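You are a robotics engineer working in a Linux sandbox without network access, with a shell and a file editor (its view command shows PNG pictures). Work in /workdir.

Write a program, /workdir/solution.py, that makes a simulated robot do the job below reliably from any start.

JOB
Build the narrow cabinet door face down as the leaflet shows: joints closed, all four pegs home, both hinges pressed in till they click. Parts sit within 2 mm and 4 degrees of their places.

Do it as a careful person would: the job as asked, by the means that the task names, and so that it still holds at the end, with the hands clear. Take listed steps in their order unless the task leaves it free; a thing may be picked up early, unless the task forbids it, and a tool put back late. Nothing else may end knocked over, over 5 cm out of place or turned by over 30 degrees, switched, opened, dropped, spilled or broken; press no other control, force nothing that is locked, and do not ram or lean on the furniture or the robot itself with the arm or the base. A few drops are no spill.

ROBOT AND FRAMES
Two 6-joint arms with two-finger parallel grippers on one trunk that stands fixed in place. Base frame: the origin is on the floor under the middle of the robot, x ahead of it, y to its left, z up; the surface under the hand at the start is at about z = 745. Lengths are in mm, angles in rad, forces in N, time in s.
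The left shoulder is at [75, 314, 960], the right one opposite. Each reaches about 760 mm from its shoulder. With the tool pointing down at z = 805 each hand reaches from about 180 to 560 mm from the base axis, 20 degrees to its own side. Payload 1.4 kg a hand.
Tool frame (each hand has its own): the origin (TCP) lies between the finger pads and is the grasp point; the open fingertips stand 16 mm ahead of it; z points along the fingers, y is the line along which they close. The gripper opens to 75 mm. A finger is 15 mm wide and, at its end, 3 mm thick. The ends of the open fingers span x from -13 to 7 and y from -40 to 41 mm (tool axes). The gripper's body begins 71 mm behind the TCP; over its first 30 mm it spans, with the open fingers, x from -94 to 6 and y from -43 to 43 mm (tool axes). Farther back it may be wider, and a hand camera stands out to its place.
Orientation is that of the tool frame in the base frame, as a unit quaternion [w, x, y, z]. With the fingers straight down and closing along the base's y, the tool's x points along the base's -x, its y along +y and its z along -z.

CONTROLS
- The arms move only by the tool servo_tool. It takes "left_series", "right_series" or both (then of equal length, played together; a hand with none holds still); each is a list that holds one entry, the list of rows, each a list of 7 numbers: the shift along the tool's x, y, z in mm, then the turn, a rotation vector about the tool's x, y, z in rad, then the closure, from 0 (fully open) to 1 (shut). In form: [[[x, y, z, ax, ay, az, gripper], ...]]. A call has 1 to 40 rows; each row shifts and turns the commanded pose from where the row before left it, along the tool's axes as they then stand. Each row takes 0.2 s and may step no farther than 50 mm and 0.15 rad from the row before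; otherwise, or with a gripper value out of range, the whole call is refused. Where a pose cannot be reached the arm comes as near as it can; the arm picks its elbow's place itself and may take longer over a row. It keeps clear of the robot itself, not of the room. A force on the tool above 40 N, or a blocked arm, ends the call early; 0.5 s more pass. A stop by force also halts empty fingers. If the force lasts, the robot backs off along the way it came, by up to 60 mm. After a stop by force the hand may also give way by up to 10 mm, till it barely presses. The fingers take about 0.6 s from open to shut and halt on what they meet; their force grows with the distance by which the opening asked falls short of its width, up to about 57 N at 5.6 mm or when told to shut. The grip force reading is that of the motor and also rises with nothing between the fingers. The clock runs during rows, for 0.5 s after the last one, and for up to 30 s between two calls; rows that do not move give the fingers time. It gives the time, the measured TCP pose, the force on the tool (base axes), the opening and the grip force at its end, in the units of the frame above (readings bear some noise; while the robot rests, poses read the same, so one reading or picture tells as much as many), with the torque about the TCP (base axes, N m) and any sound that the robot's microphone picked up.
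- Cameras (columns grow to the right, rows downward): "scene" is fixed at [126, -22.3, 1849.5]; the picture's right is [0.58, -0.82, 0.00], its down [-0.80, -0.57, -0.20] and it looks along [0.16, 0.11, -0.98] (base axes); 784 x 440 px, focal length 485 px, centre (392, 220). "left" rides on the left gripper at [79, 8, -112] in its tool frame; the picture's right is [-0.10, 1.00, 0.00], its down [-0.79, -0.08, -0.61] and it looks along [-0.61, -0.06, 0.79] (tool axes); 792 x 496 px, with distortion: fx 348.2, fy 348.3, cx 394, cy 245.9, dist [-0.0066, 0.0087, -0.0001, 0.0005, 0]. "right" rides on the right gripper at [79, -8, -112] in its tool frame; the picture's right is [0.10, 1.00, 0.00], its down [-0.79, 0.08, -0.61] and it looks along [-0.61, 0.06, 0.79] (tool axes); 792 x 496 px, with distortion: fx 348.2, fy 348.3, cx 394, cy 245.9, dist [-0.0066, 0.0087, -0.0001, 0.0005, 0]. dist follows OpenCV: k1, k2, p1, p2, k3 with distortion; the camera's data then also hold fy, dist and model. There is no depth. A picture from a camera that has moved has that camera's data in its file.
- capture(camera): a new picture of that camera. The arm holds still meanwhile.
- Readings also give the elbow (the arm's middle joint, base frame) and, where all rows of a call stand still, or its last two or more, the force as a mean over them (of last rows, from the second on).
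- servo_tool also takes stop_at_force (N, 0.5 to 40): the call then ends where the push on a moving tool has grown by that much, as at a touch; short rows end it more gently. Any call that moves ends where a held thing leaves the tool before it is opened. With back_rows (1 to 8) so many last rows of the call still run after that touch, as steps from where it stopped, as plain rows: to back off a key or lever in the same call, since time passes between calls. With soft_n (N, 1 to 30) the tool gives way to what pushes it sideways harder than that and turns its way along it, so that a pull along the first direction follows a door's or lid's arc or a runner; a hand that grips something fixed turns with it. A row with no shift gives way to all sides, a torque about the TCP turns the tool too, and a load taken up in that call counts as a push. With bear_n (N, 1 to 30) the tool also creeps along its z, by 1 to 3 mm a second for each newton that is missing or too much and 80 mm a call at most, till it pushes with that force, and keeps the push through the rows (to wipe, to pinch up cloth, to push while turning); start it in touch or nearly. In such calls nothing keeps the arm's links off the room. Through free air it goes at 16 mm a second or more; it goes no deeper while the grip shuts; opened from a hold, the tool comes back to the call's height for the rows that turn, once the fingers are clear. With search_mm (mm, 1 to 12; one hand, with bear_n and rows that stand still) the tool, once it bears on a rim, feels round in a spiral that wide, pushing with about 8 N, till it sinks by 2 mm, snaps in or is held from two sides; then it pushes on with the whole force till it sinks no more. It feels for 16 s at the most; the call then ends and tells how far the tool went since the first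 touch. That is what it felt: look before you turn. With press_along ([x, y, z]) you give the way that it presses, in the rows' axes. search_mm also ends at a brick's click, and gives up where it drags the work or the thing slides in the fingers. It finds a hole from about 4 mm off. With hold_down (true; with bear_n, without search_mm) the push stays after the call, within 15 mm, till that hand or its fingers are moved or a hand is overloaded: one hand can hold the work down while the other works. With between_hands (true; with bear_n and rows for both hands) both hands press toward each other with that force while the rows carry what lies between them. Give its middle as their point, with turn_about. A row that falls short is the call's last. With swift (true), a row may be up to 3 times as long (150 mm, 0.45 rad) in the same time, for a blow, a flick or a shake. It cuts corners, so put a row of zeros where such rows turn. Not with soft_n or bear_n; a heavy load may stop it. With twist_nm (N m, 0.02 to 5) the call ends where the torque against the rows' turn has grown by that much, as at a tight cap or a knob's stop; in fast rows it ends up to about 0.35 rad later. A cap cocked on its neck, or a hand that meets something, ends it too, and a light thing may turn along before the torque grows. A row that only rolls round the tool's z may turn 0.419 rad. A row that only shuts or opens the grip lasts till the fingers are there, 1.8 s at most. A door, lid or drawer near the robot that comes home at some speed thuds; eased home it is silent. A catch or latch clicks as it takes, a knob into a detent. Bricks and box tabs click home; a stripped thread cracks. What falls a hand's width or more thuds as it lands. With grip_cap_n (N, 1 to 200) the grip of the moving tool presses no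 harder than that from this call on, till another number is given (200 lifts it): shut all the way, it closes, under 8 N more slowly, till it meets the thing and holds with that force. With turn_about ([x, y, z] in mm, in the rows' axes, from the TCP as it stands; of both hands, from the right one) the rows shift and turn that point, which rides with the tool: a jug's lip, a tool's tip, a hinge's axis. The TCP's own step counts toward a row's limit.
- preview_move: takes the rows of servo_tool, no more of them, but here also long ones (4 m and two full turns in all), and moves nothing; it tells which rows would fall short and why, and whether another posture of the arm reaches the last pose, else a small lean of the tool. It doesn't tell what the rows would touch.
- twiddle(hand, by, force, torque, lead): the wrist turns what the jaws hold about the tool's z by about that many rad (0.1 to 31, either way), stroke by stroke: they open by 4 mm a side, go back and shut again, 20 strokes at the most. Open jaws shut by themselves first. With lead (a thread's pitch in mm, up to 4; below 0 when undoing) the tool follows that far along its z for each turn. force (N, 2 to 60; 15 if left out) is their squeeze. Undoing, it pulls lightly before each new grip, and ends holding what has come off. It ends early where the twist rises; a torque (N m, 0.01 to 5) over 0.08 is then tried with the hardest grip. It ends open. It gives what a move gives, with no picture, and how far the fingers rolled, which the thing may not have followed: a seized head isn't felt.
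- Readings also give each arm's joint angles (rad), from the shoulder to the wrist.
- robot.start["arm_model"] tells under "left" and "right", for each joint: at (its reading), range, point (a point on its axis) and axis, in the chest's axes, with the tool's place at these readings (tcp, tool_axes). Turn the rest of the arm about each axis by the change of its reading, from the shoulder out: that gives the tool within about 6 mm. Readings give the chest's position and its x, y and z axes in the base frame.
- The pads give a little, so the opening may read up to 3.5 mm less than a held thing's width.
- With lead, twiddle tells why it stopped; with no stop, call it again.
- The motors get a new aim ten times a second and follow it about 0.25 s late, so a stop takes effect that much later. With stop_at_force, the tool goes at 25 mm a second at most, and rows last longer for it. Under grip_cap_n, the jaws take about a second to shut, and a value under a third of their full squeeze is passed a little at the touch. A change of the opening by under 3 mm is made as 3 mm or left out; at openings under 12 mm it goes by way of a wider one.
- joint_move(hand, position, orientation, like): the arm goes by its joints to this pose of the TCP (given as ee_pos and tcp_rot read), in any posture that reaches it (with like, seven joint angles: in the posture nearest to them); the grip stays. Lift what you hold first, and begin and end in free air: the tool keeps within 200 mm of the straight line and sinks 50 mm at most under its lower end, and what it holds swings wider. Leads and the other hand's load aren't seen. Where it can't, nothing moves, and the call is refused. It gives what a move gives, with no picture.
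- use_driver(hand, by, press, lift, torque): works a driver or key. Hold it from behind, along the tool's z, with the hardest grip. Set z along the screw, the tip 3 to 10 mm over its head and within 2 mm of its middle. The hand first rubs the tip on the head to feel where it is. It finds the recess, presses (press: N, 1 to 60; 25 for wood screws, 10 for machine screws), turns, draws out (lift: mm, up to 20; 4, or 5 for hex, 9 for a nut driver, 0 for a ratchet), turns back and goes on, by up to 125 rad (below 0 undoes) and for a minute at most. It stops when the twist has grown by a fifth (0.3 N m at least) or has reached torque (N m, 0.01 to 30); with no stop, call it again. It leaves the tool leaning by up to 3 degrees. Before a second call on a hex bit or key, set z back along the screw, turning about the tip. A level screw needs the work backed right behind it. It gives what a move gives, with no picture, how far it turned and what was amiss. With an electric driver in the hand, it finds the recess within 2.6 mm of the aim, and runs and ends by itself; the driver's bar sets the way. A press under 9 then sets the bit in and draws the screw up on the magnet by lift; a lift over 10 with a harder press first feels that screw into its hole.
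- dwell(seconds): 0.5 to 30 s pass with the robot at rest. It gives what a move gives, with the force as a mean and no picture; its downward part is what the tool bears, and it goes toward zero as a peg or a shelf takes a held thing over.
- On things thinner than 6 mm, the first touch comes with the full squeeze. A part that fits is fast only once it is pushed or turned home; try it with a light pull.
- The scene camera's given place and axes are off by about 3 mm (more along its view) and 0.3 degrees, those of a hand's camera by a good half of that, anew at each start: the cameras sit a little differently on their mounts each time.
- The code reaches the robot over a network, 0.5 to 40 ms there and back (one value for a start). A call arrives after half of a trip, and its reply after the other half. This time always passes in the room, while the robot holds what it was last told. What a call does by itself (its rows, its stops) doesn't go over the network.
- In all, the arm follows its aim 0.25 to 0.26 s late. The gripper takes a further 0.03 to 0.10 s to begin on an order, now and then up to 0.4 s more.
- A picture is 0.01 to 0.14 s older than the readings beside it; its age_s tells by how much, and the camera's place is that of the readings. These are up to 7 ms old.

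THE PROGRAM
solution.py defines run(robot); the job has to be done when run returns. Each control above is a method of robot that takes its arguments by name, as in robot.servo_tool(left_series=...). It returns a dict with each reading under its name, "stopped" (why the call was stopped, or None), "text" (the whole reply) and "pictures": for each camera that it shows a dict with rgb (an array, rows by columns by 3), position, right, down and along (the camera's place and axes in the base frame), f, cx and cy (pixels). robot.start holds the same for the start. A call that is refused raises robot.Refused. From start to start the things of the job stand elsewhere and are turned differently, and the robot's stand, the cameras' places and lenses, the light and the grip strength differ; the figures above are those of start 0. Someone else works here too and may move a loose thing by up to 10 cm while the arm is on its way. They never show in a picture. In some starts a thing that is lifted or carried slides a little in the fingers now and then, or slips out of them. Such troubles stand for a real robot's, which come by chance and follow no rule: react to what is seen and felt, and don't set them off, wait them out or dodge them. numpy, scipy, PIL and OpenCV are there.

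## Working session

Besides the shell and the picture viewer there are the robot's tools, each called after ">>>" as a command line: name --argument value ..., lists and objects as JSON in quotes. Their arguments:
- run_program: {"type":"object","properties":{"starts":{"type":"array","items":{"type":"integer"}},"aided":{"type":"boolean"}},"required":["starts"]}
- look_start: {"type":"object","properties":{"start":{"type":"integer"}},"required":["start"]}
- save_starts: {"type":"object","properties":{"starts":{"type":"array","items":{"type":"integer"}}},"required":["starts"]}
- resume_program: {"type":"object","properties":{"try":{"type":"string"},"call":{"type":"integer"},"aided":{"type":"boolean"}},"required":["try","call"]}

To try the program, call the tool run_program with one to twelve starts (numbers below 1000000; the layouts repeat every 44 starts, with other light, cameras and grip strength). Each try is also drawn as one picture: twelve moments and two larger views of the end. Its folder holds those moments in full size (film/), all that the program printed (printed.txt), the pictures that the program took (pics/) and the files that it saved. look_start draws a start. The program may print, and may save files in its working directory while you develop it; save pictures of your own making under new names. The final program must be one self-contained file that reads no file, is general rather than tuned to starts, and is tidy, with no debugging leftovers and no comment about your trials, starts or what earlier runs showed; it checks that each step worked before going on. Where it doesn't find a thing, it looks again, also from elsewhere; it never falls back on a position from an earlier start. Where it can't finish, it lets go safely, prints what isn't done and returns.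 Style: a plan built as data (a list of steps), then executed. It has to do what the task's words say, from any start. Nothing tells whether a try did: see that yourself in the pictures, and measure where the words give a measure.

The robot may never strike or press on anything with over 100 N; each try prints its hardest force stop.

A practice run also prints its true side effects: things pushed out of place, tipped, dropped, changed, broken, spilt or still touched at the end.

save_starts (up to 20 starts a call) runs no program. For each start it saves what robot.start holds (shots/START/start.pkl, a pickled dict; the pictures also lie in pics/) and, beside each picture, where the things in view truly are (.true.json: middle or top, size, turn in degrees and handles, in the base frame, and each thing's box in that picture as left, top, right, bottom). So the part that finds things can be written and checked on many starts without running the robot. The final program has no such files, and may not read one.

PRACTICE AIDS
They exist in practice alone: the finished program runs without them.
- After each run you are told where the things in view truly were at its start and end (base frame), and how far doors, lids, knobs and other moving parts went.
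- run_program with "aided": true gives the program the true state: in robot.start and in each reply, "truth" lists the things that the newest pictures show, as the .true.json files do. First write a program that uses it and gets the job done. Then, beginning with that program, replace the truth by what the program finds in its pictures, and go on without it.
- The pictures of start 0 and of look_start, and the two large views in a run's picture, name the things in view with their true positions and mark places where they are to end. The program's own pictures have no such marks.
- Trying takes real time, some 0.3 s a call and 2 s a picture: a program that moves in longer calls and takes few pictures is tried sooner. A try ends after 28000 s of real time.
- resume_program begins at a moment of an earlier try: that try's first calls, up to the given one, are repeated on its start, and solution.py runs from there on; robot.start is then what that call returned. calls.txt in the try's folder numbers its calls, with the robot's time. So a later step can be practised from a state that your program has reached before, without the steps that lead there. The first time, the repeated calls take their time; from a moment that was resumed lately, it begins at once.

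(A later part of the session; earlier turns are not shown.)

```bash
cd /workdir; cat src/p1_geometry.py src/p2_shapes.py src/p3_vision.py
```

```text
"""Builds the narrow cabinet door: rails, panel, plain stile, pegs and hinges, in the leaflet's order.

Lengths are in mm, angles in rad and forces in N. The door frame has its origin under the middle of the
bored stile, x toward the fence, y to the left and z up.
"""
import collections
import contextlib
import itertools

import cv2
import numpy as np
from scipy.sparse.csgraph import dijkstra
from scipy.spatial import ConvexHull
from scipy.spatial.transform import Rotation


class Setback(Exception):
    """An attempt did not work; the step may be tried again."""


class OutOfReach(Setback):
    """A move was not begun, because the arm has no way there."""


# ---------------------------------------------------------------- poses

DOWN = np.diag([-1.0, 1.0, -1.0])
UP = np.array([0.0, 0.0, 1.0])
DEG = np.pi / 180


def rx(a):
    c, s = np.cos(a), np.sin(a)
    return np.array([[1, 0, 0], [0, c, -s], [0, s, c]])


def ry(a):
    c, s = np.cos(a), np.sin(a)
    return np.array([[c, 0, s], [0, 1, 0], [-s, 0, c]])


def rz(a):
    c, s = np.cos(a), np.sin(a)
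    return np.array([[c, -s, 0], [s, c, 0], [0, 0, 1]])


def rot(vector):
    return cv2.Rodrigues(np.array(vector, float))[0]


def rotvec(R):
    return Rotation.from_matrix(R[:3, :3]).as_rotvec()


def pose(R=None, p=(0, 0, 0)):
    T = np.eye(4)
    if R is not None:
        T[:3, :3] = R
    T[:3, 3] = p
    return T


def at(x=0.0, y=0.0, z=0.0, yaw=0.0):
    return pose(rz(yaw), (x, y, z))


def inv(T):
    return pose(T[:3, :3].T, -T[:3, :3].T @ T[:3, 3])


def apply(T, points):
    return np.asarray(points, float) @ T[:3, :3].T + T[:3, 3]


def unit(v):
    return v / (np.linalg.norm(v, axis=-1, keepdims=True) + 1e-12)


def nudge(T, x):
    """T shifted by x[:3] and turned about its own origin by x[3:], both along the outer axes."""
    return pose(rot(x[3:6]) @ T[:3, :3], T[:3, 3] + x[:3])


def gap(A, B):
    """The nudge that takes A to B."""
    return np.r_[B[:3, 3] - A[:3, 3], rotvec(B[:3, :3] @ A[:3, :3].T)]


def raised(T, height):
    return at(z=height) @ T


def yaw_of(T):
    return np.arctan2(-T[0, 1], T[1, 1])


def tilt_of(T):
    return np.arccos(np.clip(T[2, 2], -1, 1))


def levers(frames, axes, point):
    """How a body at point moves when it is turned about each axis through each frame's origin."""
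    axes = np.array(axes)
    return np.vstack([np.cross(axes, point - np.array([F[:3, 3] for F in frames])).T, axes.T])


def carried(A, B):
    """The nudge that B gets from a nudge of A, if it rides on A."""
    return np.hstack([np.eye(6, 3), levers([A] * 3, np.eye(3), B[:3, 3])])


# ---------------------------------------------------------------- arm kinematics

SIDE = {'left': 1, 'right': -1}
JOINT_LOW = np.array([-2.583, -1.535, 0.035, -1.535, -1.535, -2.059])
JOINT_HIGH = np.array([3.019, 2.059, 3.054, 1.535, 1.535, 2.059])
STIFFNESS = np.array([80.0, 80.0, 80.0, 10.0, 10.0, 10.0])
WRIST = np.array([-44.0, 0.0, -166.3])


def read_joints(reply, hand):
    return np.array(reply[hand + '_joint angles'])[[0, 1, 3, 4, 5, 6]] - (0, 0, 0, 0, np.pi / 2, 0)


def links(hand, q):
    """The frames of the six joints and of the tool."""
    s = SIDE[hand]
    frames = [pose(rz(-s * q[0]), (60, 300 * s, 960))]
    for R, p in ((ry(q[1]), (20, 0, 0)), (ry(q[2] - np.pi / 2), (0, 0, 264)), (ry(q[3] - np.pi / 2), (245, 0, 60)),
                 (rx(s * q[4]), (0, 0, -74)), (rz(s * q[5]), (0, 0, 0)), (DOWN, (-44, 0, -166.3))):
        frames.append(frames[-1] @ pose(R, p))
    return frames


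def forward(hand, q):
    return links(hand, q)[-1]


def jacobian(hand, q, point):
    """How a point of the tool frame moves and turns with each joint."""
    s, L = SIDE[hand], links(hand, q)
    axes = [-s * L[0][:3, 2], L[1][:3, 1], L[2][:3, 1], L[3][:3, 1], s * L[4][:3, 0], s * L[5][:3, 2]]
    return levers(L[:6], axes, apply(L[6], point))


def inverse(hand, T):
    """The joints that put the tool at T, which may be a stack of poses; NaN where that is out of reach."""
    s = SIDE[hand]
    wx, wy, wz = np.moveaxis(T[..., :3, :3] @ WRIST + T[..., :3, 3] - (60, 300 * s, 960), -1, 0)
    azimuth = np.arctan2(wy, wx)
    M, c, n = T[..., :3, :3] @ DOWN, np.cos(azimuth)[..., None], np.sin(azimuth)[..., None]
    out, across = c * M[..., 0, :] + n * M[..., 1, :], c * M[..., 1, :] - n * M[..., 0, :]
    pitch, lean = np.arctan2(out[..., 2], M[..., 2, 2]), -np.arcsin(np.clip(across[..., 2], -1, 1))
    x, z = np.hypot(wx, wy) - 20 + 74 * np.sin(pitch), wz + 74 * np.cos(pitch)
    upper, fore = 264, np.hypot(245, 60)
    cosine = (x * x + z * z - upper ** 2 - fore ** 2) / (2 * upper * fore)
    bend = np.arccos(np.where(abs(cosine) > 1, np.nan, cosine))
    shoulder = np.arctan2(x, z) - np.arctan2(fore * np.sin(bend), upper + fore * cosine)
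    elbow = bend + np.arctan2(60, 245)
    roll = np.arctan2(across[..., 0], across[..., 1])
    return np.stack([-s * azimuth, shoulder, elbow, pitch - shoulder - elbow + np.pi, s * lean, s * roll], -1)
from p1_geometry import *
# ---------------------------------------------------------------- shapes


class Solid:
    """A convex body: its planes, and its edges with the normals of the two faces that meet there."""

    def __init__(self, corners):
        self.corners = np.array(corners, float)
        hull = ConvexHull(self.corners)
        faces = hull.equations
        self.planes = np.unique(np.round(faces, 5), axis=0)
        self.edges = [(*self.corners[np.delete(triangle, k)], faces[i, :3], faces[j, :3])
                      for i, (triangle, neighbours) in enumerate(zip(hull.simplices, hull.neighbors))
                      for k, j in enumerate(neighbours) if j > i and faces[i, :3] @ faces[j, :3] < 0.9999]

    def distance(self, points):
        return (points @ self.planes[:, :3].T + self.planes[:, 3]).max(1)

    def hides(self, eye, points, grow=-0.3):
        normals = self.planes[:, :3]
        slope = (points - eye) @ normals.T
        cut = -(normals @ eye + self.planes[:, 3] - grow) / np.where(slope == 0, 1e-9, slope)
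        enter, leave = np.where(slope < 0, cut, 0).max(1), np.where(slope >= 0, cut, 1).min(1)
        return np.maximum(enter, 0) < np.minimum(leave, 1)


class Blot:
    """A dark hole, in front of which a dark thing's outline cannot be told."""

    def __init__(self, x, y, z, radius):
        self.centre, self.radius = np.array([x, y, z], float), radius

    def hides(self, eye, points, grow):
        return np.linalg.norm(np.cross(unit(points - eye), self.centre - eye), axis=1) < self.radius + grow


def box(xs, ys, zs):
    return Solid(list(itertools.product(xs, ys, zs)))


def drum(x, y, rings, sides=20):
    angles = np.arange(sides) * 2 * np.pi / sides
    return Solid([(x + r * np.cos(a), y + r * np.sin(a), z) for r, z in rings for a in angles])


class Body:
    """Convex solids with points along their edges, to measure clearances."""

    def __init__(self, solids, step=7.0):
        self.solids = solids
        self.corners = np.vstack([s.corners for s in solids])
        inner = [a + t * (b - a) for s in solids for a, b, _, _ in s.edges
                 for t in np.linspace(0, 1, int(np.linalg.norm(b - a) / step) + 2)[1:-1]]
        self.points = np.vstack([self.corners] + inner + [s.corners.mean(0) for s in solids])
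        self.low, self.high = self.corners.min(0), self.corners.max(0)
        self.middle, self.radius = (self.low + self.high) / 2, np.linalg.norm(self.high - self.low) / 2

    def distance(self, points, enough):
        near = points[(np.maximum(self.low - points, points - self.high) < enough).all(1)]
        return min([enough] + [s.distance(near).min() for s in self.solids]) if len(near) else enough


def clearance(a, place_a, b, place_b, enough=30.0):
    """The distance between two bodies, below zero where they overlap, and no more than enough."""
    T = inv(place_b) @ place_a
    middle = apply(T, a.middle)
    if np.linalg.norm(middle - np.clip(middle, b.low, b.high)) > a.radius + enough:
        return enough
    return min(b.distance(apply(T, a.points), enough), a.distance(apply(inv(T), b.points), enough))


class Shape(Body):
    """A body with the edges that a camera sees: outlines, creases, and lines and holes on its faces."""
    SMOOTH, CREASE, LINE, HOLE = range(4)

    def __init__(self, solids, holes=(), lines=(), step=3.0, bright=True):
        super().__init__(solids)
        self.bright, self.blots = bright, [Blot(*hole) for hole in holes]
        edges = [(a, b, n, m, (n - m) * np.sign(round(n[2] - m[2], 2)), self.CREASE if n @ m < 0.5 else self.SMOOTH)
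                 for s in solids for a, b, n, m in s.edges]
        edges += [(np.array(a, float), np.array(b, float), n, n, light, self.LINE) for a, b, n, light in lines]
        rows = []
        for a, b, n, m, light, kind in edges:
            length = np.linalg.norm(b - a)
            count = max(1, round(min(length / step, 5 * np.sqrt(length / step))))
            rows += [np.r_[a + (k + 0.5) / count * (b - a), (b - a) / length, n, m, light, kind] for k in range(count)]
        for x, y, z, r in holes:
            for a in np.linspace(0, 2 * np.pi, int(np.clip(2.5 * r, 12, 32)), endpoint=False):
                c, s = np.cos(a), np.sin(a)
                rows.append(np.r_[x + r * c, y + r * s, z, -s, c, 0, UP, UP, c, s, 0, self.HOLE])
        rows = np.array(rows)
        bare = [s.distance(rows[:, :3] + 0.3 * rows[:, k:k + 3]) > 0.1 for s in solids for k in (6, 9)]
        rows = rows[np.all(bare, 0) | (rows[:, 15] >= self.LINE)]
        self.edge, self.tangent, self.face_a, self.face_b, self.light = np.split(rows[:, :15], 5, axis=1)
        self.kind = rows[:, 15]

    def seen_from(self, eye):
        """Which edge points show from eye, and toward which side of each the picture is lighter."""
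        toward = unit(eye - self.edge)
        a, b = (self.face_a * toward).sum(1), (self.face_b * toward).sum(1)
        outline = (a > 0) != (b > 0)
        shows = outline | ((a > 0) & (b > 0) & (self.kind != self.SMOOTH))
        index = np.flatnonzero(shows & ((self.kind < self.LINE) | (a > 0.2)))
        for s in self.solids:
            index = index[~s.hides(eye, self.edge[index])]
        return index, np.where(outline[:, None], -(self.face_a + self.face_b), self.light)[index]


class Outline:
    """Lines that are seen whole, from one side."""
    bright = False

    def __init__(self, lines, step=2.0):
        pieces = [(a + t * (b - a), unit(b - a)) for line in lines for a, b in zip(line, line[1:])
                  for t in np.arange(0.5, np.linalg.norm(b - a), step) / np.linalg.norm(b - a)]
        self.edge, self.tangent = np.array(pieces).transpose(1, 0, 2)
        self.kind = np.full(len(pieces), Shape.LINE)

    def seen_from(self, eye):
        return np.arange(len(self.edge)), 0 * self.edge


def stile_shape(bored):
    holes = [(-12, y, 19, 4.15) for y in (-124, 124)]
    if bored:
        holes += [(3.5, y, 19, 17.6) for y in (-62, 62)] + [(-6, y + d, 19, 4.15) for y in (-62, 62) for d in (-24.5, 24.5)]
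    return Shape([box((-26, 26), (-150, 150), (0, 19))], holes, [((-26, -141, 13), (-26, 141, 13), (-1, 0, 0), UP)])


def rail_shape():
    tenons = [Solid([(s * x, y, 9.5 + z * half) for x, half in ((24, 3), (48, 3), (52, 1.5)) for y in (-17, 17) for z in (-1, 1)])
              for s in (1, -1)]
    body = [box((-24, 24), (-26, 26), (13, 19)), box((-24, 24), (-19, 26), (6, 13)), box((-24, 24), (-26, 26), (0, 6))]
    return Shape(body + tenons, [(x, 0, 12.5, 4.4) for x in (-38, 38)], step=2)


def hinge_shape():
    cup = [drum(0, 0, [(16, 0), (17.4, 2.2), (17.4, 12)], 24), drum(0, 0, [(18, 12), (18, 13)], 24)]
    flange = [box((-18.25, 0.5), (-32, 32), (12, 13))]
    dowels = [drum(-9.5, y, [(2.5, 0.5), (4.1, 3), (4.1, 12)], 10) for y in (-24.5, 24.5)]
    arm = [box((-4, 6.5), (-5.5, 5.5), (12, 23.5)), box((-5.5, 7.75), (-8, 8), (23.5, 72))]
    return Shape(cup + flange + dowels + arm, step=2, bright=False)


BORED_STILE, PLAIN_STILE, RAIL, HINGE = stile_shape(True), stile_shape(False), rail_shape(), hinge_shape()
PANEL = Shape([box((-29.5, 29.5), (-103, 103), (6.5, 12)), box((-17, 17), (-91, 91), (0, 6.5))])
PEG = Shape([drum(0, 0, [(2.8, 0), (4, 2), (4, 34), (2.8, 36)], 12)], [(0, 0, 36, 2.9)], step=1.5, bright=False)

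BOARD_Z = 754.0
BOARD, FENCE, PEG_BLOCK = box((-280.5, 254.5), (-410, 410), (-9, 0)), box((31.6, 46), (-160, 160), (0, 14)), box((-62, 12), (223, 292), (0, 12))
BENCH = Shape([BOARD, FENCE, PEG_BLOCK], step=5, bright=False)
PEG_STORE = [(-50, 235), (-50, 280), (0, 235), (0, 280)]
BENCH.blots = [Blot(x, y, 12, 4.6) for x, y in PEG_STORE]
LEAFLET = Body([Solid([(x, y, z) for x, z in ((52, 0), (218, 275), (250, 275), (250, 0)) for y in (-212, 212)])], 15)
TABLE = Body([box((-900, 900), (-900, 900), (-60, -9))], 2000)
GROUND, FITTINGS = Body([BOARD] + TABLE.solids, 2000), Body([FENCE, PEG_BLOCK])
BESIDE_BOARD = Body([box((-280, 250), (-800, -425), (-9, 40))], 25)
SHELF = Body([box((-100, 175), (-428, 428), (788, 857))], 15)

FINGER = np.array([(7, 0, 15), (7, 2.5, 15), (-6, 0, 16.4), (-6, 2.5, 16.4), (7, 25, -56), (7, 27, -72), (7, 0, -72),
                   (-60, 0, -50), (-60, 14, -50), (-62, 0, -72), (-62, 27, -72)], float)
FINGER_OUTLINE = np.array([(-43.3, 0, -38), (-5.9, 0, 16.4), (7, 0.5, 13.8), (7, 2.1, 13.8), (7, 7, -13.2), (7, 18.2, -40)])
FINGERTIP = np.array([0.5, 0.0, 15.7])
FINGER_AXIS = np.array([0.3, 0.0, 0.954])
HANDS = {}


def hand_body(opening):
    """The fingers, the palm, the fingers' slides, the wrist and the camera, in the tool frame."""
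    half = round(opening / 2)
    if half not in HANDS:
        fingers = [Solid((FINGER + (0, half, 0)) * (1, s, 1)) for s in (1, -1)]
        HANDS[half] = Body(fingers + [box((-94, 7), (-48, 48), (-104, -64)), box((-94, -50), (-half - 22, half + 22), (-72, -50)),
                                      drum(-44, 0, [(36, -104), (36, -200)], 8), box((0, 98), (-26, 26), (-140, -94))])
    return HANDS[half]
from p2_shapes import *
# ---------------------------------------------------------------- pictures


def camera_pose(picture):
    U, _, V = np.linalg.svd(np.c_[picture['right'], picture['down'], picture['along']])
    return pose(U @ V, picture['position'])


class View:
    """A hand camera's picture, with the places of the camera and of the hand that hides a part of it."""

    def __init__(self, picture, opening):
        self.focal = np.array([picture['f'], picture.get('fy', picture['f'])])
        self.centre = np.array([picture['cx'], picture['cy']])
        self.distortion = np.array(picture.get('dist', np.zeros(5)), float)
        self.colour = cv2.GaussianBlur(picture['rgb'].astype(np.float32), (0, 0), 0.8)
        self.grey = self.colour @ np.float32([0.3, 0.3, 0.4])
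        self.tint = self.colour @ np.float32([1, 0, -1]) - self.grey * (self.colour.mean((0, 1)) @ np.float32([0.5, 0, -0.5]) / self.grey.mean())
        self.slopes = slopes(self.grey, 1.5)
        self.hand = hand_body(opening).solids[:3]
        self.camera = self.tool = np.eye(4)

    @property
    def eye(self):
        return self.camera[:3, 3]

    def project(self, points):
        C = apply(inv(self.camera), points)
        x, y = C[..., 0] / np.maximum(C[..., 2], 1), C[..., 1] / np.maximum(C[..., 2], 1)
        k1, k2, p1, p2, k3 = self.distortion
        r = np.minimum(x * x + y * y, 2.5)
        g = 1 + r * (k1 + r * (k2 + r * k3))
        bent = [x * g + 2 * p1 * x * y + p2 * (r + 2 * x * x), y * g + p1 * (r + 2 * y * y) + 2 * p2 * x * y]
        return np.stack(bent, -1) * self.focal + self.centre

    def rays(self, pixels):
        K = np.array([[self.focal[0], 0, self.centre[0]], [0, self.focal[1], self.centre[1]], [0, 0, 1]])
        flat = cv2.undistortPoints(np.array(pixels, float).reshape(-1, 1, 2), K, self.distortion)[:, 0]
        return unit(np.c_[flat, np.ones(len(flat))] @ self.camera[:3, :3].T)

    def shows(self, points, others=(), grow=1.5):
        """Which points lie in the picture, behind neither the hand nor the other (place, solids)."""
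        pixels = self.project(points)
        ok = ((pixels > 4) & (pixels < np.array(self.grey.shape[::-1]) - 5)).all(1)
        ok &= (points - self.eye) @ self.camera[:3, 2] > 15
        for T, solids in [(self.tool, self.hand), *others]:
            local = inv(T)
            for s in solids:
                ok[ok] = ~s.hides(apply(local, self.eye), apply(local, points[ok]), grow - (solids is self.hand))
        return ok

    def sample(self, pixels, image=None):
        pixels = np.float32(pixels)
        return cv2.remap(self.grey if image is None else image, pixels[..., 0], pixels[..., 1], cv2.INTER_LINEAR,
                         borderMode=cv2.BORDER_REPLICATE)


def slopes(grey, blur, soft=3.0):
    """The gradient of a picture, with strong edges cut down to length one."""
    grey = cv2.GaussianBlur(grey, (0, 0), blur)
    G = np.stack([cv2.Sobel(grey, cv2.CV_32F, 1, 0), cv2.Sobel(grey, cv2.CV_32F, 0, 1)], -1) / 8
    return G / (np.linalg.norm(G, axis=2, keepdims=True) + soft)


def contour(view, shape, T, others=()):
    """The shape's edge points in view: indices, pixels, normals, whether these point to the light, and their share of all."""
    index, light = shape.seen_from(apply(inv(T), view.eye))
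    points = apply(T, shape.edge[index])
    ok = view.shows(points, others)
    index, light, points = index[ok], light[ok], points[ok]
    pixels = view.project(points)
    along = view.project(points + 0.2 * shape.tangent[index] @ T[:3, :3].T) - pixels
    normals = unit(along[:, ::-1] * (1, -1))
    side = ((view.project(points + 0.2 * light @ T[:3, :3].T) - pixels) * normals).sum(1)
    signed = (abs(side) > 1e-4) & (shape.bright | (shape.kind[index] == Shape.HOLE))
    return index, pixels, normals * np.where(side < 0, -1, 1)[:, None], signed, ok.sum() / max(1, len(ok))


def nearest_edges(view, pixels, normals, signed, reach):
    """For each point, how far along its normal the picture has an edge, and how clear that is."""
    steps = np.arange(-reach - 1.5, reach + 1.6, 0.5)
    line = pixels[:, None] + steps[None, :, None] * normals[:, None]
    profile, tint = view.sample(line), view.sample(line, view.tint)
    scale = np.sqrt((profile[:, 4:] + profile[:, :-4]) / 200 + 0.15)
    rise, change = (profile[:, 4:] - profile[:, :-4]) / scale, (tint[:, 4:] - tint[:, :-4]) / scale
    rise, steps = np.where(signed[:, None], np.maximum(rise, -0.25 * rise), np.hypot(rise, change)), steps[2:-2]
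    middle = rise[:, 1:-1]
    peaks = (middle >= rise[:, :-2]) & (middle > rise[:, 2:])
    merit = np.where(peaks, middle / (middle + 25) * np.exp(-0.5 * (steps[1:-1] / (0.8 * reach)) ** 2), 0)
    k, rows = merit.argmax(1) + 1, np.arange(len(pixels))
    a, b, c = rise[rows, k - 1], rise[rows, k], rise[rows, k + 1]
    offset = steps[k] + 0.25 * np.clip((a - c) / np.minimum(a - 2 * b + c, -1e-6), -2, 2)
    return offset, np.where(merit.max(1) > 0, np.clip((b - 4) / 16, 0, 1), 0)


def balance(normals):
    """Weights that give each direction of edge about the same say."""
    weights = 1 / (((normals @ normals.T) ** 16).sum(1) + 0.06 * len(normals))
    return weights / weights.sum()


class Fit:
    """A shape's place in a picture; info and pull are the curvature and the slope of the edges' evidence there.

    The score is the share of its edge points that the picture bears out; trust also asks for edges of all
    directions and for most of the shape to be in view.
    """

    def __init__(self, T, score=0.0, merit=0.0, count=0, shown=0.0, info=np.zeros((6, 6)), pull=np.zeros(6)):
        self.T, self.score, self.count, self.shown, self.info, self.pull = T, score, count, shown, info, pull
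        self.trust = merit * (0.4 + 0.6 * shown)


def refine(view, shape, T, prior, spread, others=(), reaches=(7, 5, 3, 2, 2)):
    """Draws the shape from T onto the picture's edges, held to prior by the covariance spread."""
    held = np.zeros((7, 7))
    held[:6, :6], held[6, 6] = np.linalg.inv(spread), 16.0
    bloom = 0.0
    for reach in reaches:
        index, pixels, normals, signed, shown = contour(view, shape, T, others)
        if len(index) < 12:
            return Fit(T)
        offset, strength = nearest_edges(view, pixels, normals, signed, reach)
        found = pixels + offset[:, None] * normals
        for _ in range(3):
            points = apply(T, shape.edge[index])
            pixels = view.project(points)
            moves = np.stack([((view.project(points + 0.1 * axis) - pixels) * normals).sum(1) * 10 for axis in np.eye(3)], 1)
            J = np.c_[moves, np.cross(points - T[:3, 3], moves), -1.0 * signed]
            miss = ((found - pixels) * normals).sum(1) + bloom * signed
            weight = 0.4 * strength / (1 + (miss / (0.22 * reach)) ** 2) ** 2
            H = J.T @ (J * weight[:, None])
            step = np.linalg.solve(H + held, J.T @ (weight * miss) - held @ np.r_[gap(prior, T), bloom])
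            T, bloom = nudge(T, step), bloom + step[6]
    agreed = strength * np.exp(-0.5 * (miss - J @ step) ** 2 / (0.65 + 0.1 * (moves ** 2).sum(1)))
    info = H[:6, :6] - np.outer(H[:6, 6], H[6, :6]) / (H[6, 6] + held[6, 6])
    return Fit(T, agreed.mean(), agreed @ balance(normals), len(index), shown, info, held[:6, :6] @ gap(prior, T))


def slide(view, shape, T, reach, others=(), keep=2, share=0.0):
    """The best matches, as (merit, place), of the shape shifted across the picture by up to reach pixels."""
    index, pixels, normals, signed, shown = contour(view, shape, T, others)
    if len(index) < 12 or shown < share:
        return []
    some = np.unique(np.linspace(0, len(index) - 1, 140).astype(int))
    u, v = np.round(pixels[some]).astype(int).T[:, :, None, None]
    shifts = np.arange(-reach, reach + 1, 2)
    height, width = view.grey.shape
    G = view.slopes[np.clip(v + shifts[:, None], 0, height - 1), np.clip(u + shifts, 0, width - 1)]
    n = np.float32(normals[some])[:, None, None]
    match = G[..., 0] * n[..., 0] + G[..., 1] * n[..., 1]
    merit = np.tensordot(balance(normals[some]), np.where(signed[some, None, None], np.maximum(match, 0), match) ** 2, 1)
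    rows, columns = np.nonzero(merit >= cv2.dilate(merit, np.ones((5, 5))))
    middle = apply(T, shape.edge[index].mean(0))
    pixel, matches = view.project(middle), []
    for k in np.argsort(-merit[rows, columns])[:keep]:
        a, b = view.rays([pixel, pixel + (shifts[columns[k]], shifts[rows[k]])])
        matches.append((merit[rows[k], columns[k]], pose(T[:3, :3], T[:3, 3] + (b - a) * np.linalg.norm(middle - view.eye))))
    return matches


def locate(view, shape, guesses, spread, reach, others=(), keep=3):
    """The best fit of the shape near any of the guessed places."""
    matches = [(merit, T, guess) for guess in guesses for merit, T in slide(view, shape, guess, reach, others, min(keep, 3))]
    fits = [refine(view, shape, T, guess, spread, others) for _, T, guess in sorted(matches, key=lambda m: -m[0])[:keep]]
    return max(fits, key=lambda fit: fit.score, default=Fit(guesses[0]))


def sight_mount(start, hand):
    """The camera in the tool frame, corrected by where it sees its own fingers."""
    opening = start[hand + '_opening']
    view = View(start['pictures'][hand], opening)
    view.camera, view.hand = inv(forward(hand, read_joints(start, hand))) @ camera_pose(start['pictures'][hand]), []
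    fingers = Outline([(FINGER_OUTLINE + (0, opening / 2, 0)) * (1, s, 1) for s in (1, -1)])
    spread = variances(2.5, 2.5, 2.5, 0.003, 0.003, 0.003)
    fit = locate(view, fingers, [at(-0.55 * d, 0, 0.83 * d) for d in range(-6, 7, 2)], spread, 16, (), 7)
    fit = refine(view, fingers, fit.T, np.eye(4), spread, (), (3, 2))
    return inv(fit.T) @ view.camera if fit.score > 0.5 else view.camera


def variances(*sigmas):
    return np.diag(np.square(np.array(sigmas, float)))
```

```bash
cd /workdir; cat src/p4_chart.py src/p5_arm.py
```

```text
from p3_vision import *
# ---------------------------------------------------------------- where the arms and the things truly are

OFFSETS, WANDER, PLAY, FLEX, SAG, BASE, FLANGE = (slice(6 * k, 6 * k + 6) for k in range(7))
ARM_SIGMA = np.r_[0.02, 0.04, 0.04, 0.05, 0.04, 0.04,
                  0.0007, 0.001, 0.001, 0.0015, 0.0015, 0.0015,
                  [0.003] * 6,
                  0.04, 0.01, 0.02, 0.015, 0.03, 0.03,
                  0.01, 0.02, 0.02, 0.02, 0.01, 0.005,
                  5, 5, 7, 0.015, 0.015, 0.003,
                  2.5, 2.5, 2.5, 0.015, 0.015, 0.02]
AT_EASE = np.zeros((2, 6))
FIT_NOISE = variances(0.12, 0.12, 0.2, 0.002, 0.002, 0.001)


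class Chart:
    """A Kalman filter over the errors of both arms and the places of the things that their cameras see."""

    def __init__(self, start):
        self.mount = {hand: sight_mount(start, hand) for hand in SIDE}
        self.errors = {hand: np.zeros(len(ARM_SIGMA)) for hand in SIDE}
        for errors in self.errors.values():
            errors[PLAY], errors[FLEX] = (-0.003, -0.001, -0.001, -0.001, -0.002, -0.001), (-0.14, -0.026, -0.06, -0.04, -0.11, -0.04)
        self.slots = {hand: np.arange(len(ARM_SIGMA)) + k * len(ARM_SIGMA) for k, hand in enumerate(SIDE)}
        self.P = np.diag(np.tile(ARM_SIGMA, 2) ** 2)
        self.things = []

    def ends(self, hand):
        """The corrections at the arm's foot and at its tool."""
        x, shoulder = self.errors[hand], at(60, 300 * SIDE[hand], 960)
        return nudge(shoulder, x[BASE]) @ inv(shoulder), nudge(np.eye(4), x[FLANGE])

    def frames(self, hand, q, effort=AT_EASE):
        """The true tool and joints, and the joints' loads, at the readings q; effort is each joint's last way and its strain."""
        x, L = self.errors[hand], links(hand, q)
        out = [np.hypot(*(F[:2, 3] - L[0][:2, 3])) for F in L]
        load = np.r_[q[0] - 0.4, (out[4] - 350) / 300, (out[4] - out[2] - 200) / 300, (out[6] - out[3]) / 300, q[4], q[5] - 0.4]
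        true = q + x[OFFSETS] + x[WANDER] + x[PLAY] * effort[0] + x[FLEX] * effort[1] + x[SAG] * load
        foot, flange = self.ends(hand)
        return foot @ forward(hand, true) @ flange, true, load

    def tool(self, hand, q, effort=AT_EASE):
        return self.frames(hand, q, effort)[0]

    def rough_joints(self, hand, T):
        """The readings, but for the sag, at which the tool truly is at T, which may be a stack of poses."""
        foot, flange = self.ends(hand)
        return inverse(hand, inv(foot) @ T @ inv(flange)) - self.errors[hand][OFFSETS] - self.errors[hand][WANDER]

    def joints(self, hand, T):
        """The joint readings at which the tool truly is at T, or None."""
        q = rough = self.rough_joints(hand, T)
        if np.isnan(q).any():
            return None
        for _ in range(2):
            q = rough - self.errors[hand][SAG] * self.frames(hand, q)[2]
        return q

    def sensitivity(self, hand, q, effort, point):
        """How a point that rides with the camera moves with each error of the arm."""
        tool, true, load = self.frames(hand, q, effort)
        J = jacobian(hand, true, (point - tool[:3, 3]) @ forward(hand, true)[:3, :3])

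        def rigid(origin, R):
            return np.hstack([np.vstack([R, np.zeros((3, 3))]), levers([origin] * 3, R.T, point)])

        return np.hstack([J, J, J * effort[0], J * effort[1], J * load, rigid(links(hand, q)[0], np.eye(3)),
                          rigid(tool, tool[:3, :3])])

    def travelled(self, hand, distance):
        """The part of the error that belongs to a posture fades as the arm leaves it."""
        kept, index = np.exp(-distance / 0.8 - min(0.12, 20 * distance)), self.slots[hand][WANDER]
        self.errors[hand][WANDER] *= kept
        self.P[index] *= kept
        self.P[:, index] *= kept
        self.P[index, index] += (1 - kept ** 2) * ARM_SIGMA[WANDER] ** 2

    def doubt(self, hand):
        index = self.slots[hand][WANDER]
        self.P[index, index] += (2 * ARM_SIGMA[WANDER]) ** 2

    def put(self, thing, T, spread):
        """Forgets what was known of the thing's place."""
        if thing not in self.things:
            self.things.append(thing)
            self.slots[thing] = len(self.P) + np.arange(6)
            self.P = np.pad(self.P, (0, 6))
        index = self.slots[thing]
        thing.T = T
        self.P[index] = self.P[:, index] = 0
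        self.P[np.ix_(index, index)] = spread

    def tie(self, thing, other, spread, offset=np.eye(4)):
        """Puts the thing at an offset from the other one, as uncertain as that and by spread more."""
        self.put(thing, other.T @ offset, spread)
        copy = np.eye(len(self.P))
        copy[np.ix_(self.slots[thing], self.slots[other])] = carried(other.T, thing.T)
        self.P = copy @ self.P @ copy.T

    def loosen(self, thing, spread):
        self.P[np.ix_(self.slots[thing], self.slots[thing])] += spread

    def jolt(self, things, spread):
        """Allows for the things having moved as one, about the first of them."""
        G = np.zeros((len(self.P), 6))
        for thing in things:
            G[self.slots[thing]] = carried(things[0].T, thing.T)
        self.P += G @ spread @ G.T

    def relation(self, view, thing):
        J = np.zeros((6, len(self.P)))
        J[:, self.slots[view.arm]] = -self.sensitivity(view.arm, view.q, view.effort, thing.T[:3, 3])
        J[:, self.slots[thing]] = np.eye(6)
        return J

    def spread(self, view, thing):
        """The covariance of the thing's place as seen from this view's camera."""
        J = self.relation(view, thing)
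        return J @ self.P @ J.T + FIT_NOISE

    def aim(self, view):
        view.tool = self.tool(view.arm, view.q, view.effort)
        view.camera = view.tool @ self.mount[view.arm]

    def surprise(self, view, thing, fit):
        """How many standard deviations the fit lies from what was expected."""
        S = self.spread(view, thing)
        shift = S @ np.linalg.solve(fit.info @ S + np.eye(6), fit.info @ gap(thing.T, fit.T) + fit.pull)
        return np.sqrt(shift @ np.linalg.solve(S, shift))

    def update(self, view, thing, fit):
        seen, done = inv(view.camera) @ fit.T, np.zeros(len(self.P))
        for _ in range(3):
            J = self.relation(view, thing)
            gain = self.P @ J.T @ np.linalg.inv(fit.info @ (J @ self.P @ J.T + FIT_NOISE) + np.eye(6))
            step = gain @ (fit.info @ (gap(thing.T, view.camera @ seen) + J @ done) + fit.pull) - done
            done += step
            for hand in SIDE:
                self.errors[hand] += step[self.slots[hand]]
            for other in self.things:
                other.T = nudge(other.T, step[self.slots[other]])
            self.aim(view)
        self.P -= gain @ fit.info @ J @ self.P
        self.P = (self.P + self.P.T) / 2
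from p4_chart import *
# ---------------------------------------------------------------- driving one arm

FRICTION = np.array([0.008, 0.027, 0.016, 0.015, 0.012, 0.015])
SCATTER = np.array([0.0015, 0.003, 0.004, 0.002, 0.0013, 0.002])
LEAD_SPREAD = np.array([variances(1.5 * scatter, 0.2 * friction) for scatter, friction in zip(SCATTER, FRICTION)])
SUBSETS = [np.array(bits, bool) for bits in itertools.product((0, 1), repeat=6)]


class Arm:
    """Moves a soft arm by its joints' aims, which are set ahead of the goal by the friction and by the force wanted."""

    def __init__(self, robot, hand, chart):
        self.robot, self.hand, self.chart = robot, hand, chart
        self.reply = robot.start
        self.q = read_joints(self.reply, hand)
        self.aim, self.strain = self.q.copy(), np.zeros(6)
        self.friction, self.bias, self.unsure = FRICTION.copy(), np.zeros(6), LEAD_SPREAD.copy()
        self.closure, self.load, self.hold, self.width = 0.0, None, np.eye(4), 0.0
        self.in_step, self.heard = True, ''

    @property
    def effort(self):
        """Which way each joint was last driven against its friction, and how far it is strained beyond that."""
        lead = self.aim - self.q - self.bias
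        way = np.clip((lead - self.strain) / self.friction, -1, 1)
        return np.array([way, lead - self.friction * way])

    @property
    def give(self):
        """How far the true joints lie from their readings by play and flex."""
        errors = self.chart.errors[self.hand]
        return (np.array([errors[PLAY], errors[FLEX]]) * self.effort).sum(0)

    @property
    def tool(self):
        return self.chart.tool(self.hand, self.q, self.effort)

    @property
    def opening(self):
        return self.reply[self.hand + '_opening']

    @property
    def holds(self):
        """Whether the fingers stand as far apart as they did on the load."""
        return self.load is not None and self.opening > self.width - 2.5

    @property
    def clicked(self):
        return 'snap' in self.heard or 'click' in self.heard

    @property
    def force(self):
        """What the tool presses with."""
        return -np.array(self.reply.get(self.hand + '_mean force', self.reply[self.hand + '_ft_force']))

    def presses(self, times=1.0):
        """Whether the force is so many times more than friction and a load can account for."""
        return abs(self.force[2]) > 3.5 * times or np.linalg.norm(self.force[:2]) > 5.5 * times

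    def joints(self, T, margin=0.06):
        """The joints for the true tool pose T, or None where that leaves too little room to press and correct."""
        q = self.chart.joints(self.hand, T)
        if q is None or q[2] < 0.5 or (q < JOINT_LOW + margin).any() or (q > JOINT_HIGH - margin).any():
            return None
        return q

    def take_in(self, reply):
        q = read_joints(reply, self.hand)
        self.chart.travelled(self.hand, np.linalg.norm(q - self.q))
        self.reply, self.q = reply, q
        self.heard += str(reply.get('heard') or '')
        if self.load:
            self.load.T = self.tool @ self.hold

    def send(self, aims, rest=2, pace=35.0, **options):
        """Plays the aims as rows; returns whether all of them ran."""
        rows, here = [], forward(self.hand, self.aim)
        for aim in aims:
            start, aim = self.aim, np.clip(aim, JOINT_LOW + 0.005, JOINT_HIGH - 0.005)
            move = gap(here, forward(self.hand, aim))
            count = int(max(np.linalg.norm(move[:3]) / pace, np.linalg.norm(move[3:]) / 0.11, abs(aim - start).max() / 0.15)) + 1
            for k in range(1, count + 1):
                there = forward(self.hand, start + (aim - start) * k / count)
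                step = inv(here) @ there
                rows.append([*map(float, step[:3, 3]), *map(float, rotvec(step)), self.closure])
                here = there
            self.aim = aim
        rows += [[0.0] * 6 + [self.closure]] * rest
        for first in range(0, len(rows), 40):
            self.take_in(self.robot.servo_tool(**{self.hand + '_series': [rows[first:first + 40]]}, **options))
            if self.reply['stopped']:
                self.lose_aim()
                return False
        return True

    def lose_aim(self):
        self.aim, self.strain, self.bias, self.in_step = self.q.copy(), np.zeros(6), np.zeros(6), False

    def resync(self):
        """Makes the commanded pose known again; the hand has to be in free air."""
        T = forward(self.hand, self.q)
        x, y, z, w = Rotation.from_matrix(T[:3, :3]).as_quat()
        aim = self.q.copy()
        try:
            self.take_in(self.robot.joint_move(hand=self.hand, position=T[:3, 3].tolist(), orientation=[w, x, y, z],
                                               like=self.reply[self.hand + '_joint angles']))
        except self.robot.Refused:
            return
        self.aim, self.strain, self.bias, self.in_step = aim, np.zeros(6), np.zeros(6), True

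    def grip(self, opening, rest=4):
        self.closure = float(np.clip(1 - opening / 75, 0, 1))
        self.send([], rest)

    def strain_for(self, force, point):
        """How far the aims have to lead for the tool to press with force at a point of the tool frame."""
        return self.rates(point)[:3].T @ np.array(force, float) / 1000 / STIFFNESS

    def follow(self, path, force=(0, 0, 0), point=(0, 0, 0), free=True, rest=2, pace=35.0):
        """Runs along a list of joint positions, pressing with force; in free air it learns the friction."""
        play, spring = self.chart.errors[self.hand][PLAY], 1 - self.chart.errors[self.hand][FLEX]
        before, last, way = self.q.copy(), self.q + self.give, np.zeros(6)
        old, aims = self.strain, []
        aim = self.q + self.bias + np.clip(self.aim - spring * old - self.q - self.bias, -self.friction, self.friction)
        self.strain = self.strain_for(force, point) + (self.strain_for(UP * self.load.weight, self.hold[:3, 3]) if self.load else 0)
        for k, q in enumerate(path):
            moves = abs(q - last) > 0.0012
            way, last = np.where(moves, np.sign(q - last), way), np.where(moves, q, last)
            aim = np.where(moves, q + (self.friction - play) * way + self.bias, aim)
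            aims.append(aim + spring * (old + (self.strain - old) * min(1, (k + 1) / min(len(path), 4))))
        if not self.send(aims, rest, pace):
            raise Setback('the %s arm was stopped: %s' % (self.hand, self.reply['stopped']))
        trace(self, way, before, free)
        if free and self.presses(2.2):
            raise Setback('the %s hand has met something' % self.hand)
        if free and not self.presses():
            self.learn(way, self.q - before)

    def learn(self, way, moved):
        """A Kalman filter for each joint's bias and friction, fed with how far it has come to rest behind its aim."""
        kept = np.exp(-2 * np.linalg.norm(moved) - 0.05)
        self.unsure = kept * self.unsure + (1 - kept) * LEAD_SPREAD * ((1, 1) if self.in_step else (4, 1))
        miss = np.clip(self.aim - self.strain - self.q - self.bias - self.friction * way, -0.015, 0.015)
        H = np.c_[np.ones(6), way] * ((way != 0) & ((abs(moved) > 0.002) | (miss * way > 0)))[:, None]
        PH = np.einsum('jab,jb->ja', self.unsure, H)
        gain = PH / ((PH * H).sum(1) + SCATTER ** 2)[:, None]
        self.unsure -= gain[:, :, None] * PH[:, None]
        self.bias = np.clip(self.bias + gain[:, 0] * miss, -0.03, 0.03)
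        self.friction = np.clip(self.friction + gain[:, 1] * miss, 0.4 * FRICTION, 2 * FRICTION)

    def line(self, T, start=None, step=8.0):
        """The joint positions along the straight way to the true tool pose T."""
        start = self.tool if start is None else start
        move = gap(start, T)
        count = int(max(np.linalg.norm(move[:3]) / step, np.linalg.norm(move[3:]) / (0.005 * step))) + 1
        path = [self.joints(nudge(start, move * k / count), 0.01) for k in range(1, count + 1)]
        if any(q is None for q in path):
            raise OutOfReach('the %s arm cannot reach that far' % self.hand)
        return path

    def straight(self, T, step=8.0, **how):
        self.follow(self.line(T, step=step), **how)

    def press(self, force, point):
        """Bears down with force from where the tool stands; a soft arm that does so may count as blocked."""
        try:
            self.follow([self.q + self.give] * 4, -UP * force, point, free=False, rest=3)
        except Setback:
            if 'left the tool' in self.reply['stopped']:
                raise

    def ease(self, way, back=0.6):
        """Stops pressing along way."""
        self.straight(at(*-back * way) @ self.tool, free=False, pace=12.0)
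        self.unburden()

    def unburden(self):
        """Draws the aims back till the tool hardly presses, so that nothing jumps when it comes free."""
        for again in range(7):
            if not self.presses(1.3):
                return
            if again:
                self.bias, self.in_step = self.bias - 0.8 * self.strain_for(self.force, (0, 0, 0)), False
            self.strain = np.zeros(6)
            self.send([self.q + self.bias], pace=12.0)

    def miss(self, T, point=(0, 0, 0)):
        tool = self.tool
        return np.r_[apply(T, point) - apply(tool, point), rotvec(T[:3, :3] @ tool[:3, :3].T)]

    def rates(self, point):
        """How a point of the tool moves with each joint."""
        return jacobian(self.hand, self.q + self.chart.errors[self.hand][OFFSETS], point)

    def fall(self, point):
        """How a point of the tool moves for each mm that the shoulder alone lowers it."""
        return self.rates(point)[:3, 1] / -self.rates(point)[2, 1]

    def stoop(self, drop, point):
        """Lowers a point of the tool gently by the shoulder alone, so that it stays on a known arc."""
        floor = apply(self.tool, point)[2] - min(drop, 10)
        for extra in (0, 2, 5):
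            left = apply(self.tool, point)[2] - floor
            if left > 0.8 and not self.presses(1.3):
                self.follow([self.q + self.give + np.eye(6)[1] * (left + extra) / -self.rates(point)[2, 1]], free=False, pace=4.0)

    def astray(self, T, tolerance, point, way=UP):
        """The miss in tolerances, and the weights that give it; the first two are taken across way."""
        weights = np.eye(6)
        weights[:2, 2] = -way[:2] / way[2]
        weights /= np.array(tolerance, float)[:, None]
        return weights @ self.miss(T, point), weights

    def settle(self, T, tolerance, point=(0, 0, 0), way=UP, tries=7, **how):
        """Corrects until a point of the tool is within tolerance of its place, by as few and as fine joints as will do."""
        for _ in range(tries):
            miss, weights = self.astray(T, tolerance, point, way)
            if abs(miss).max() <= 1:
                return True
            J = weights @ self.rates(point)
            options = []
            for used in SUBSETS[1:]:
                A = J[:, used]
                step = np.zeros(6)
                step[used] = np.linalg.solve(A.T @ A + 100 * np.eye(used.sum()), A.T @ miss)
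                options.append((np.sum((miss - J @ step) ** 2) + 0.3 * np.sum((A * SCATTER[used]) ** 2), step))
            step = min(options, key=lambda option: option[0])[1]
            self.follow([self.q + self.give + step], point=point, pace=6.0, **how)
        return abs(self.astray(T, tolerance, point, way)[0]).max() <= 1
```

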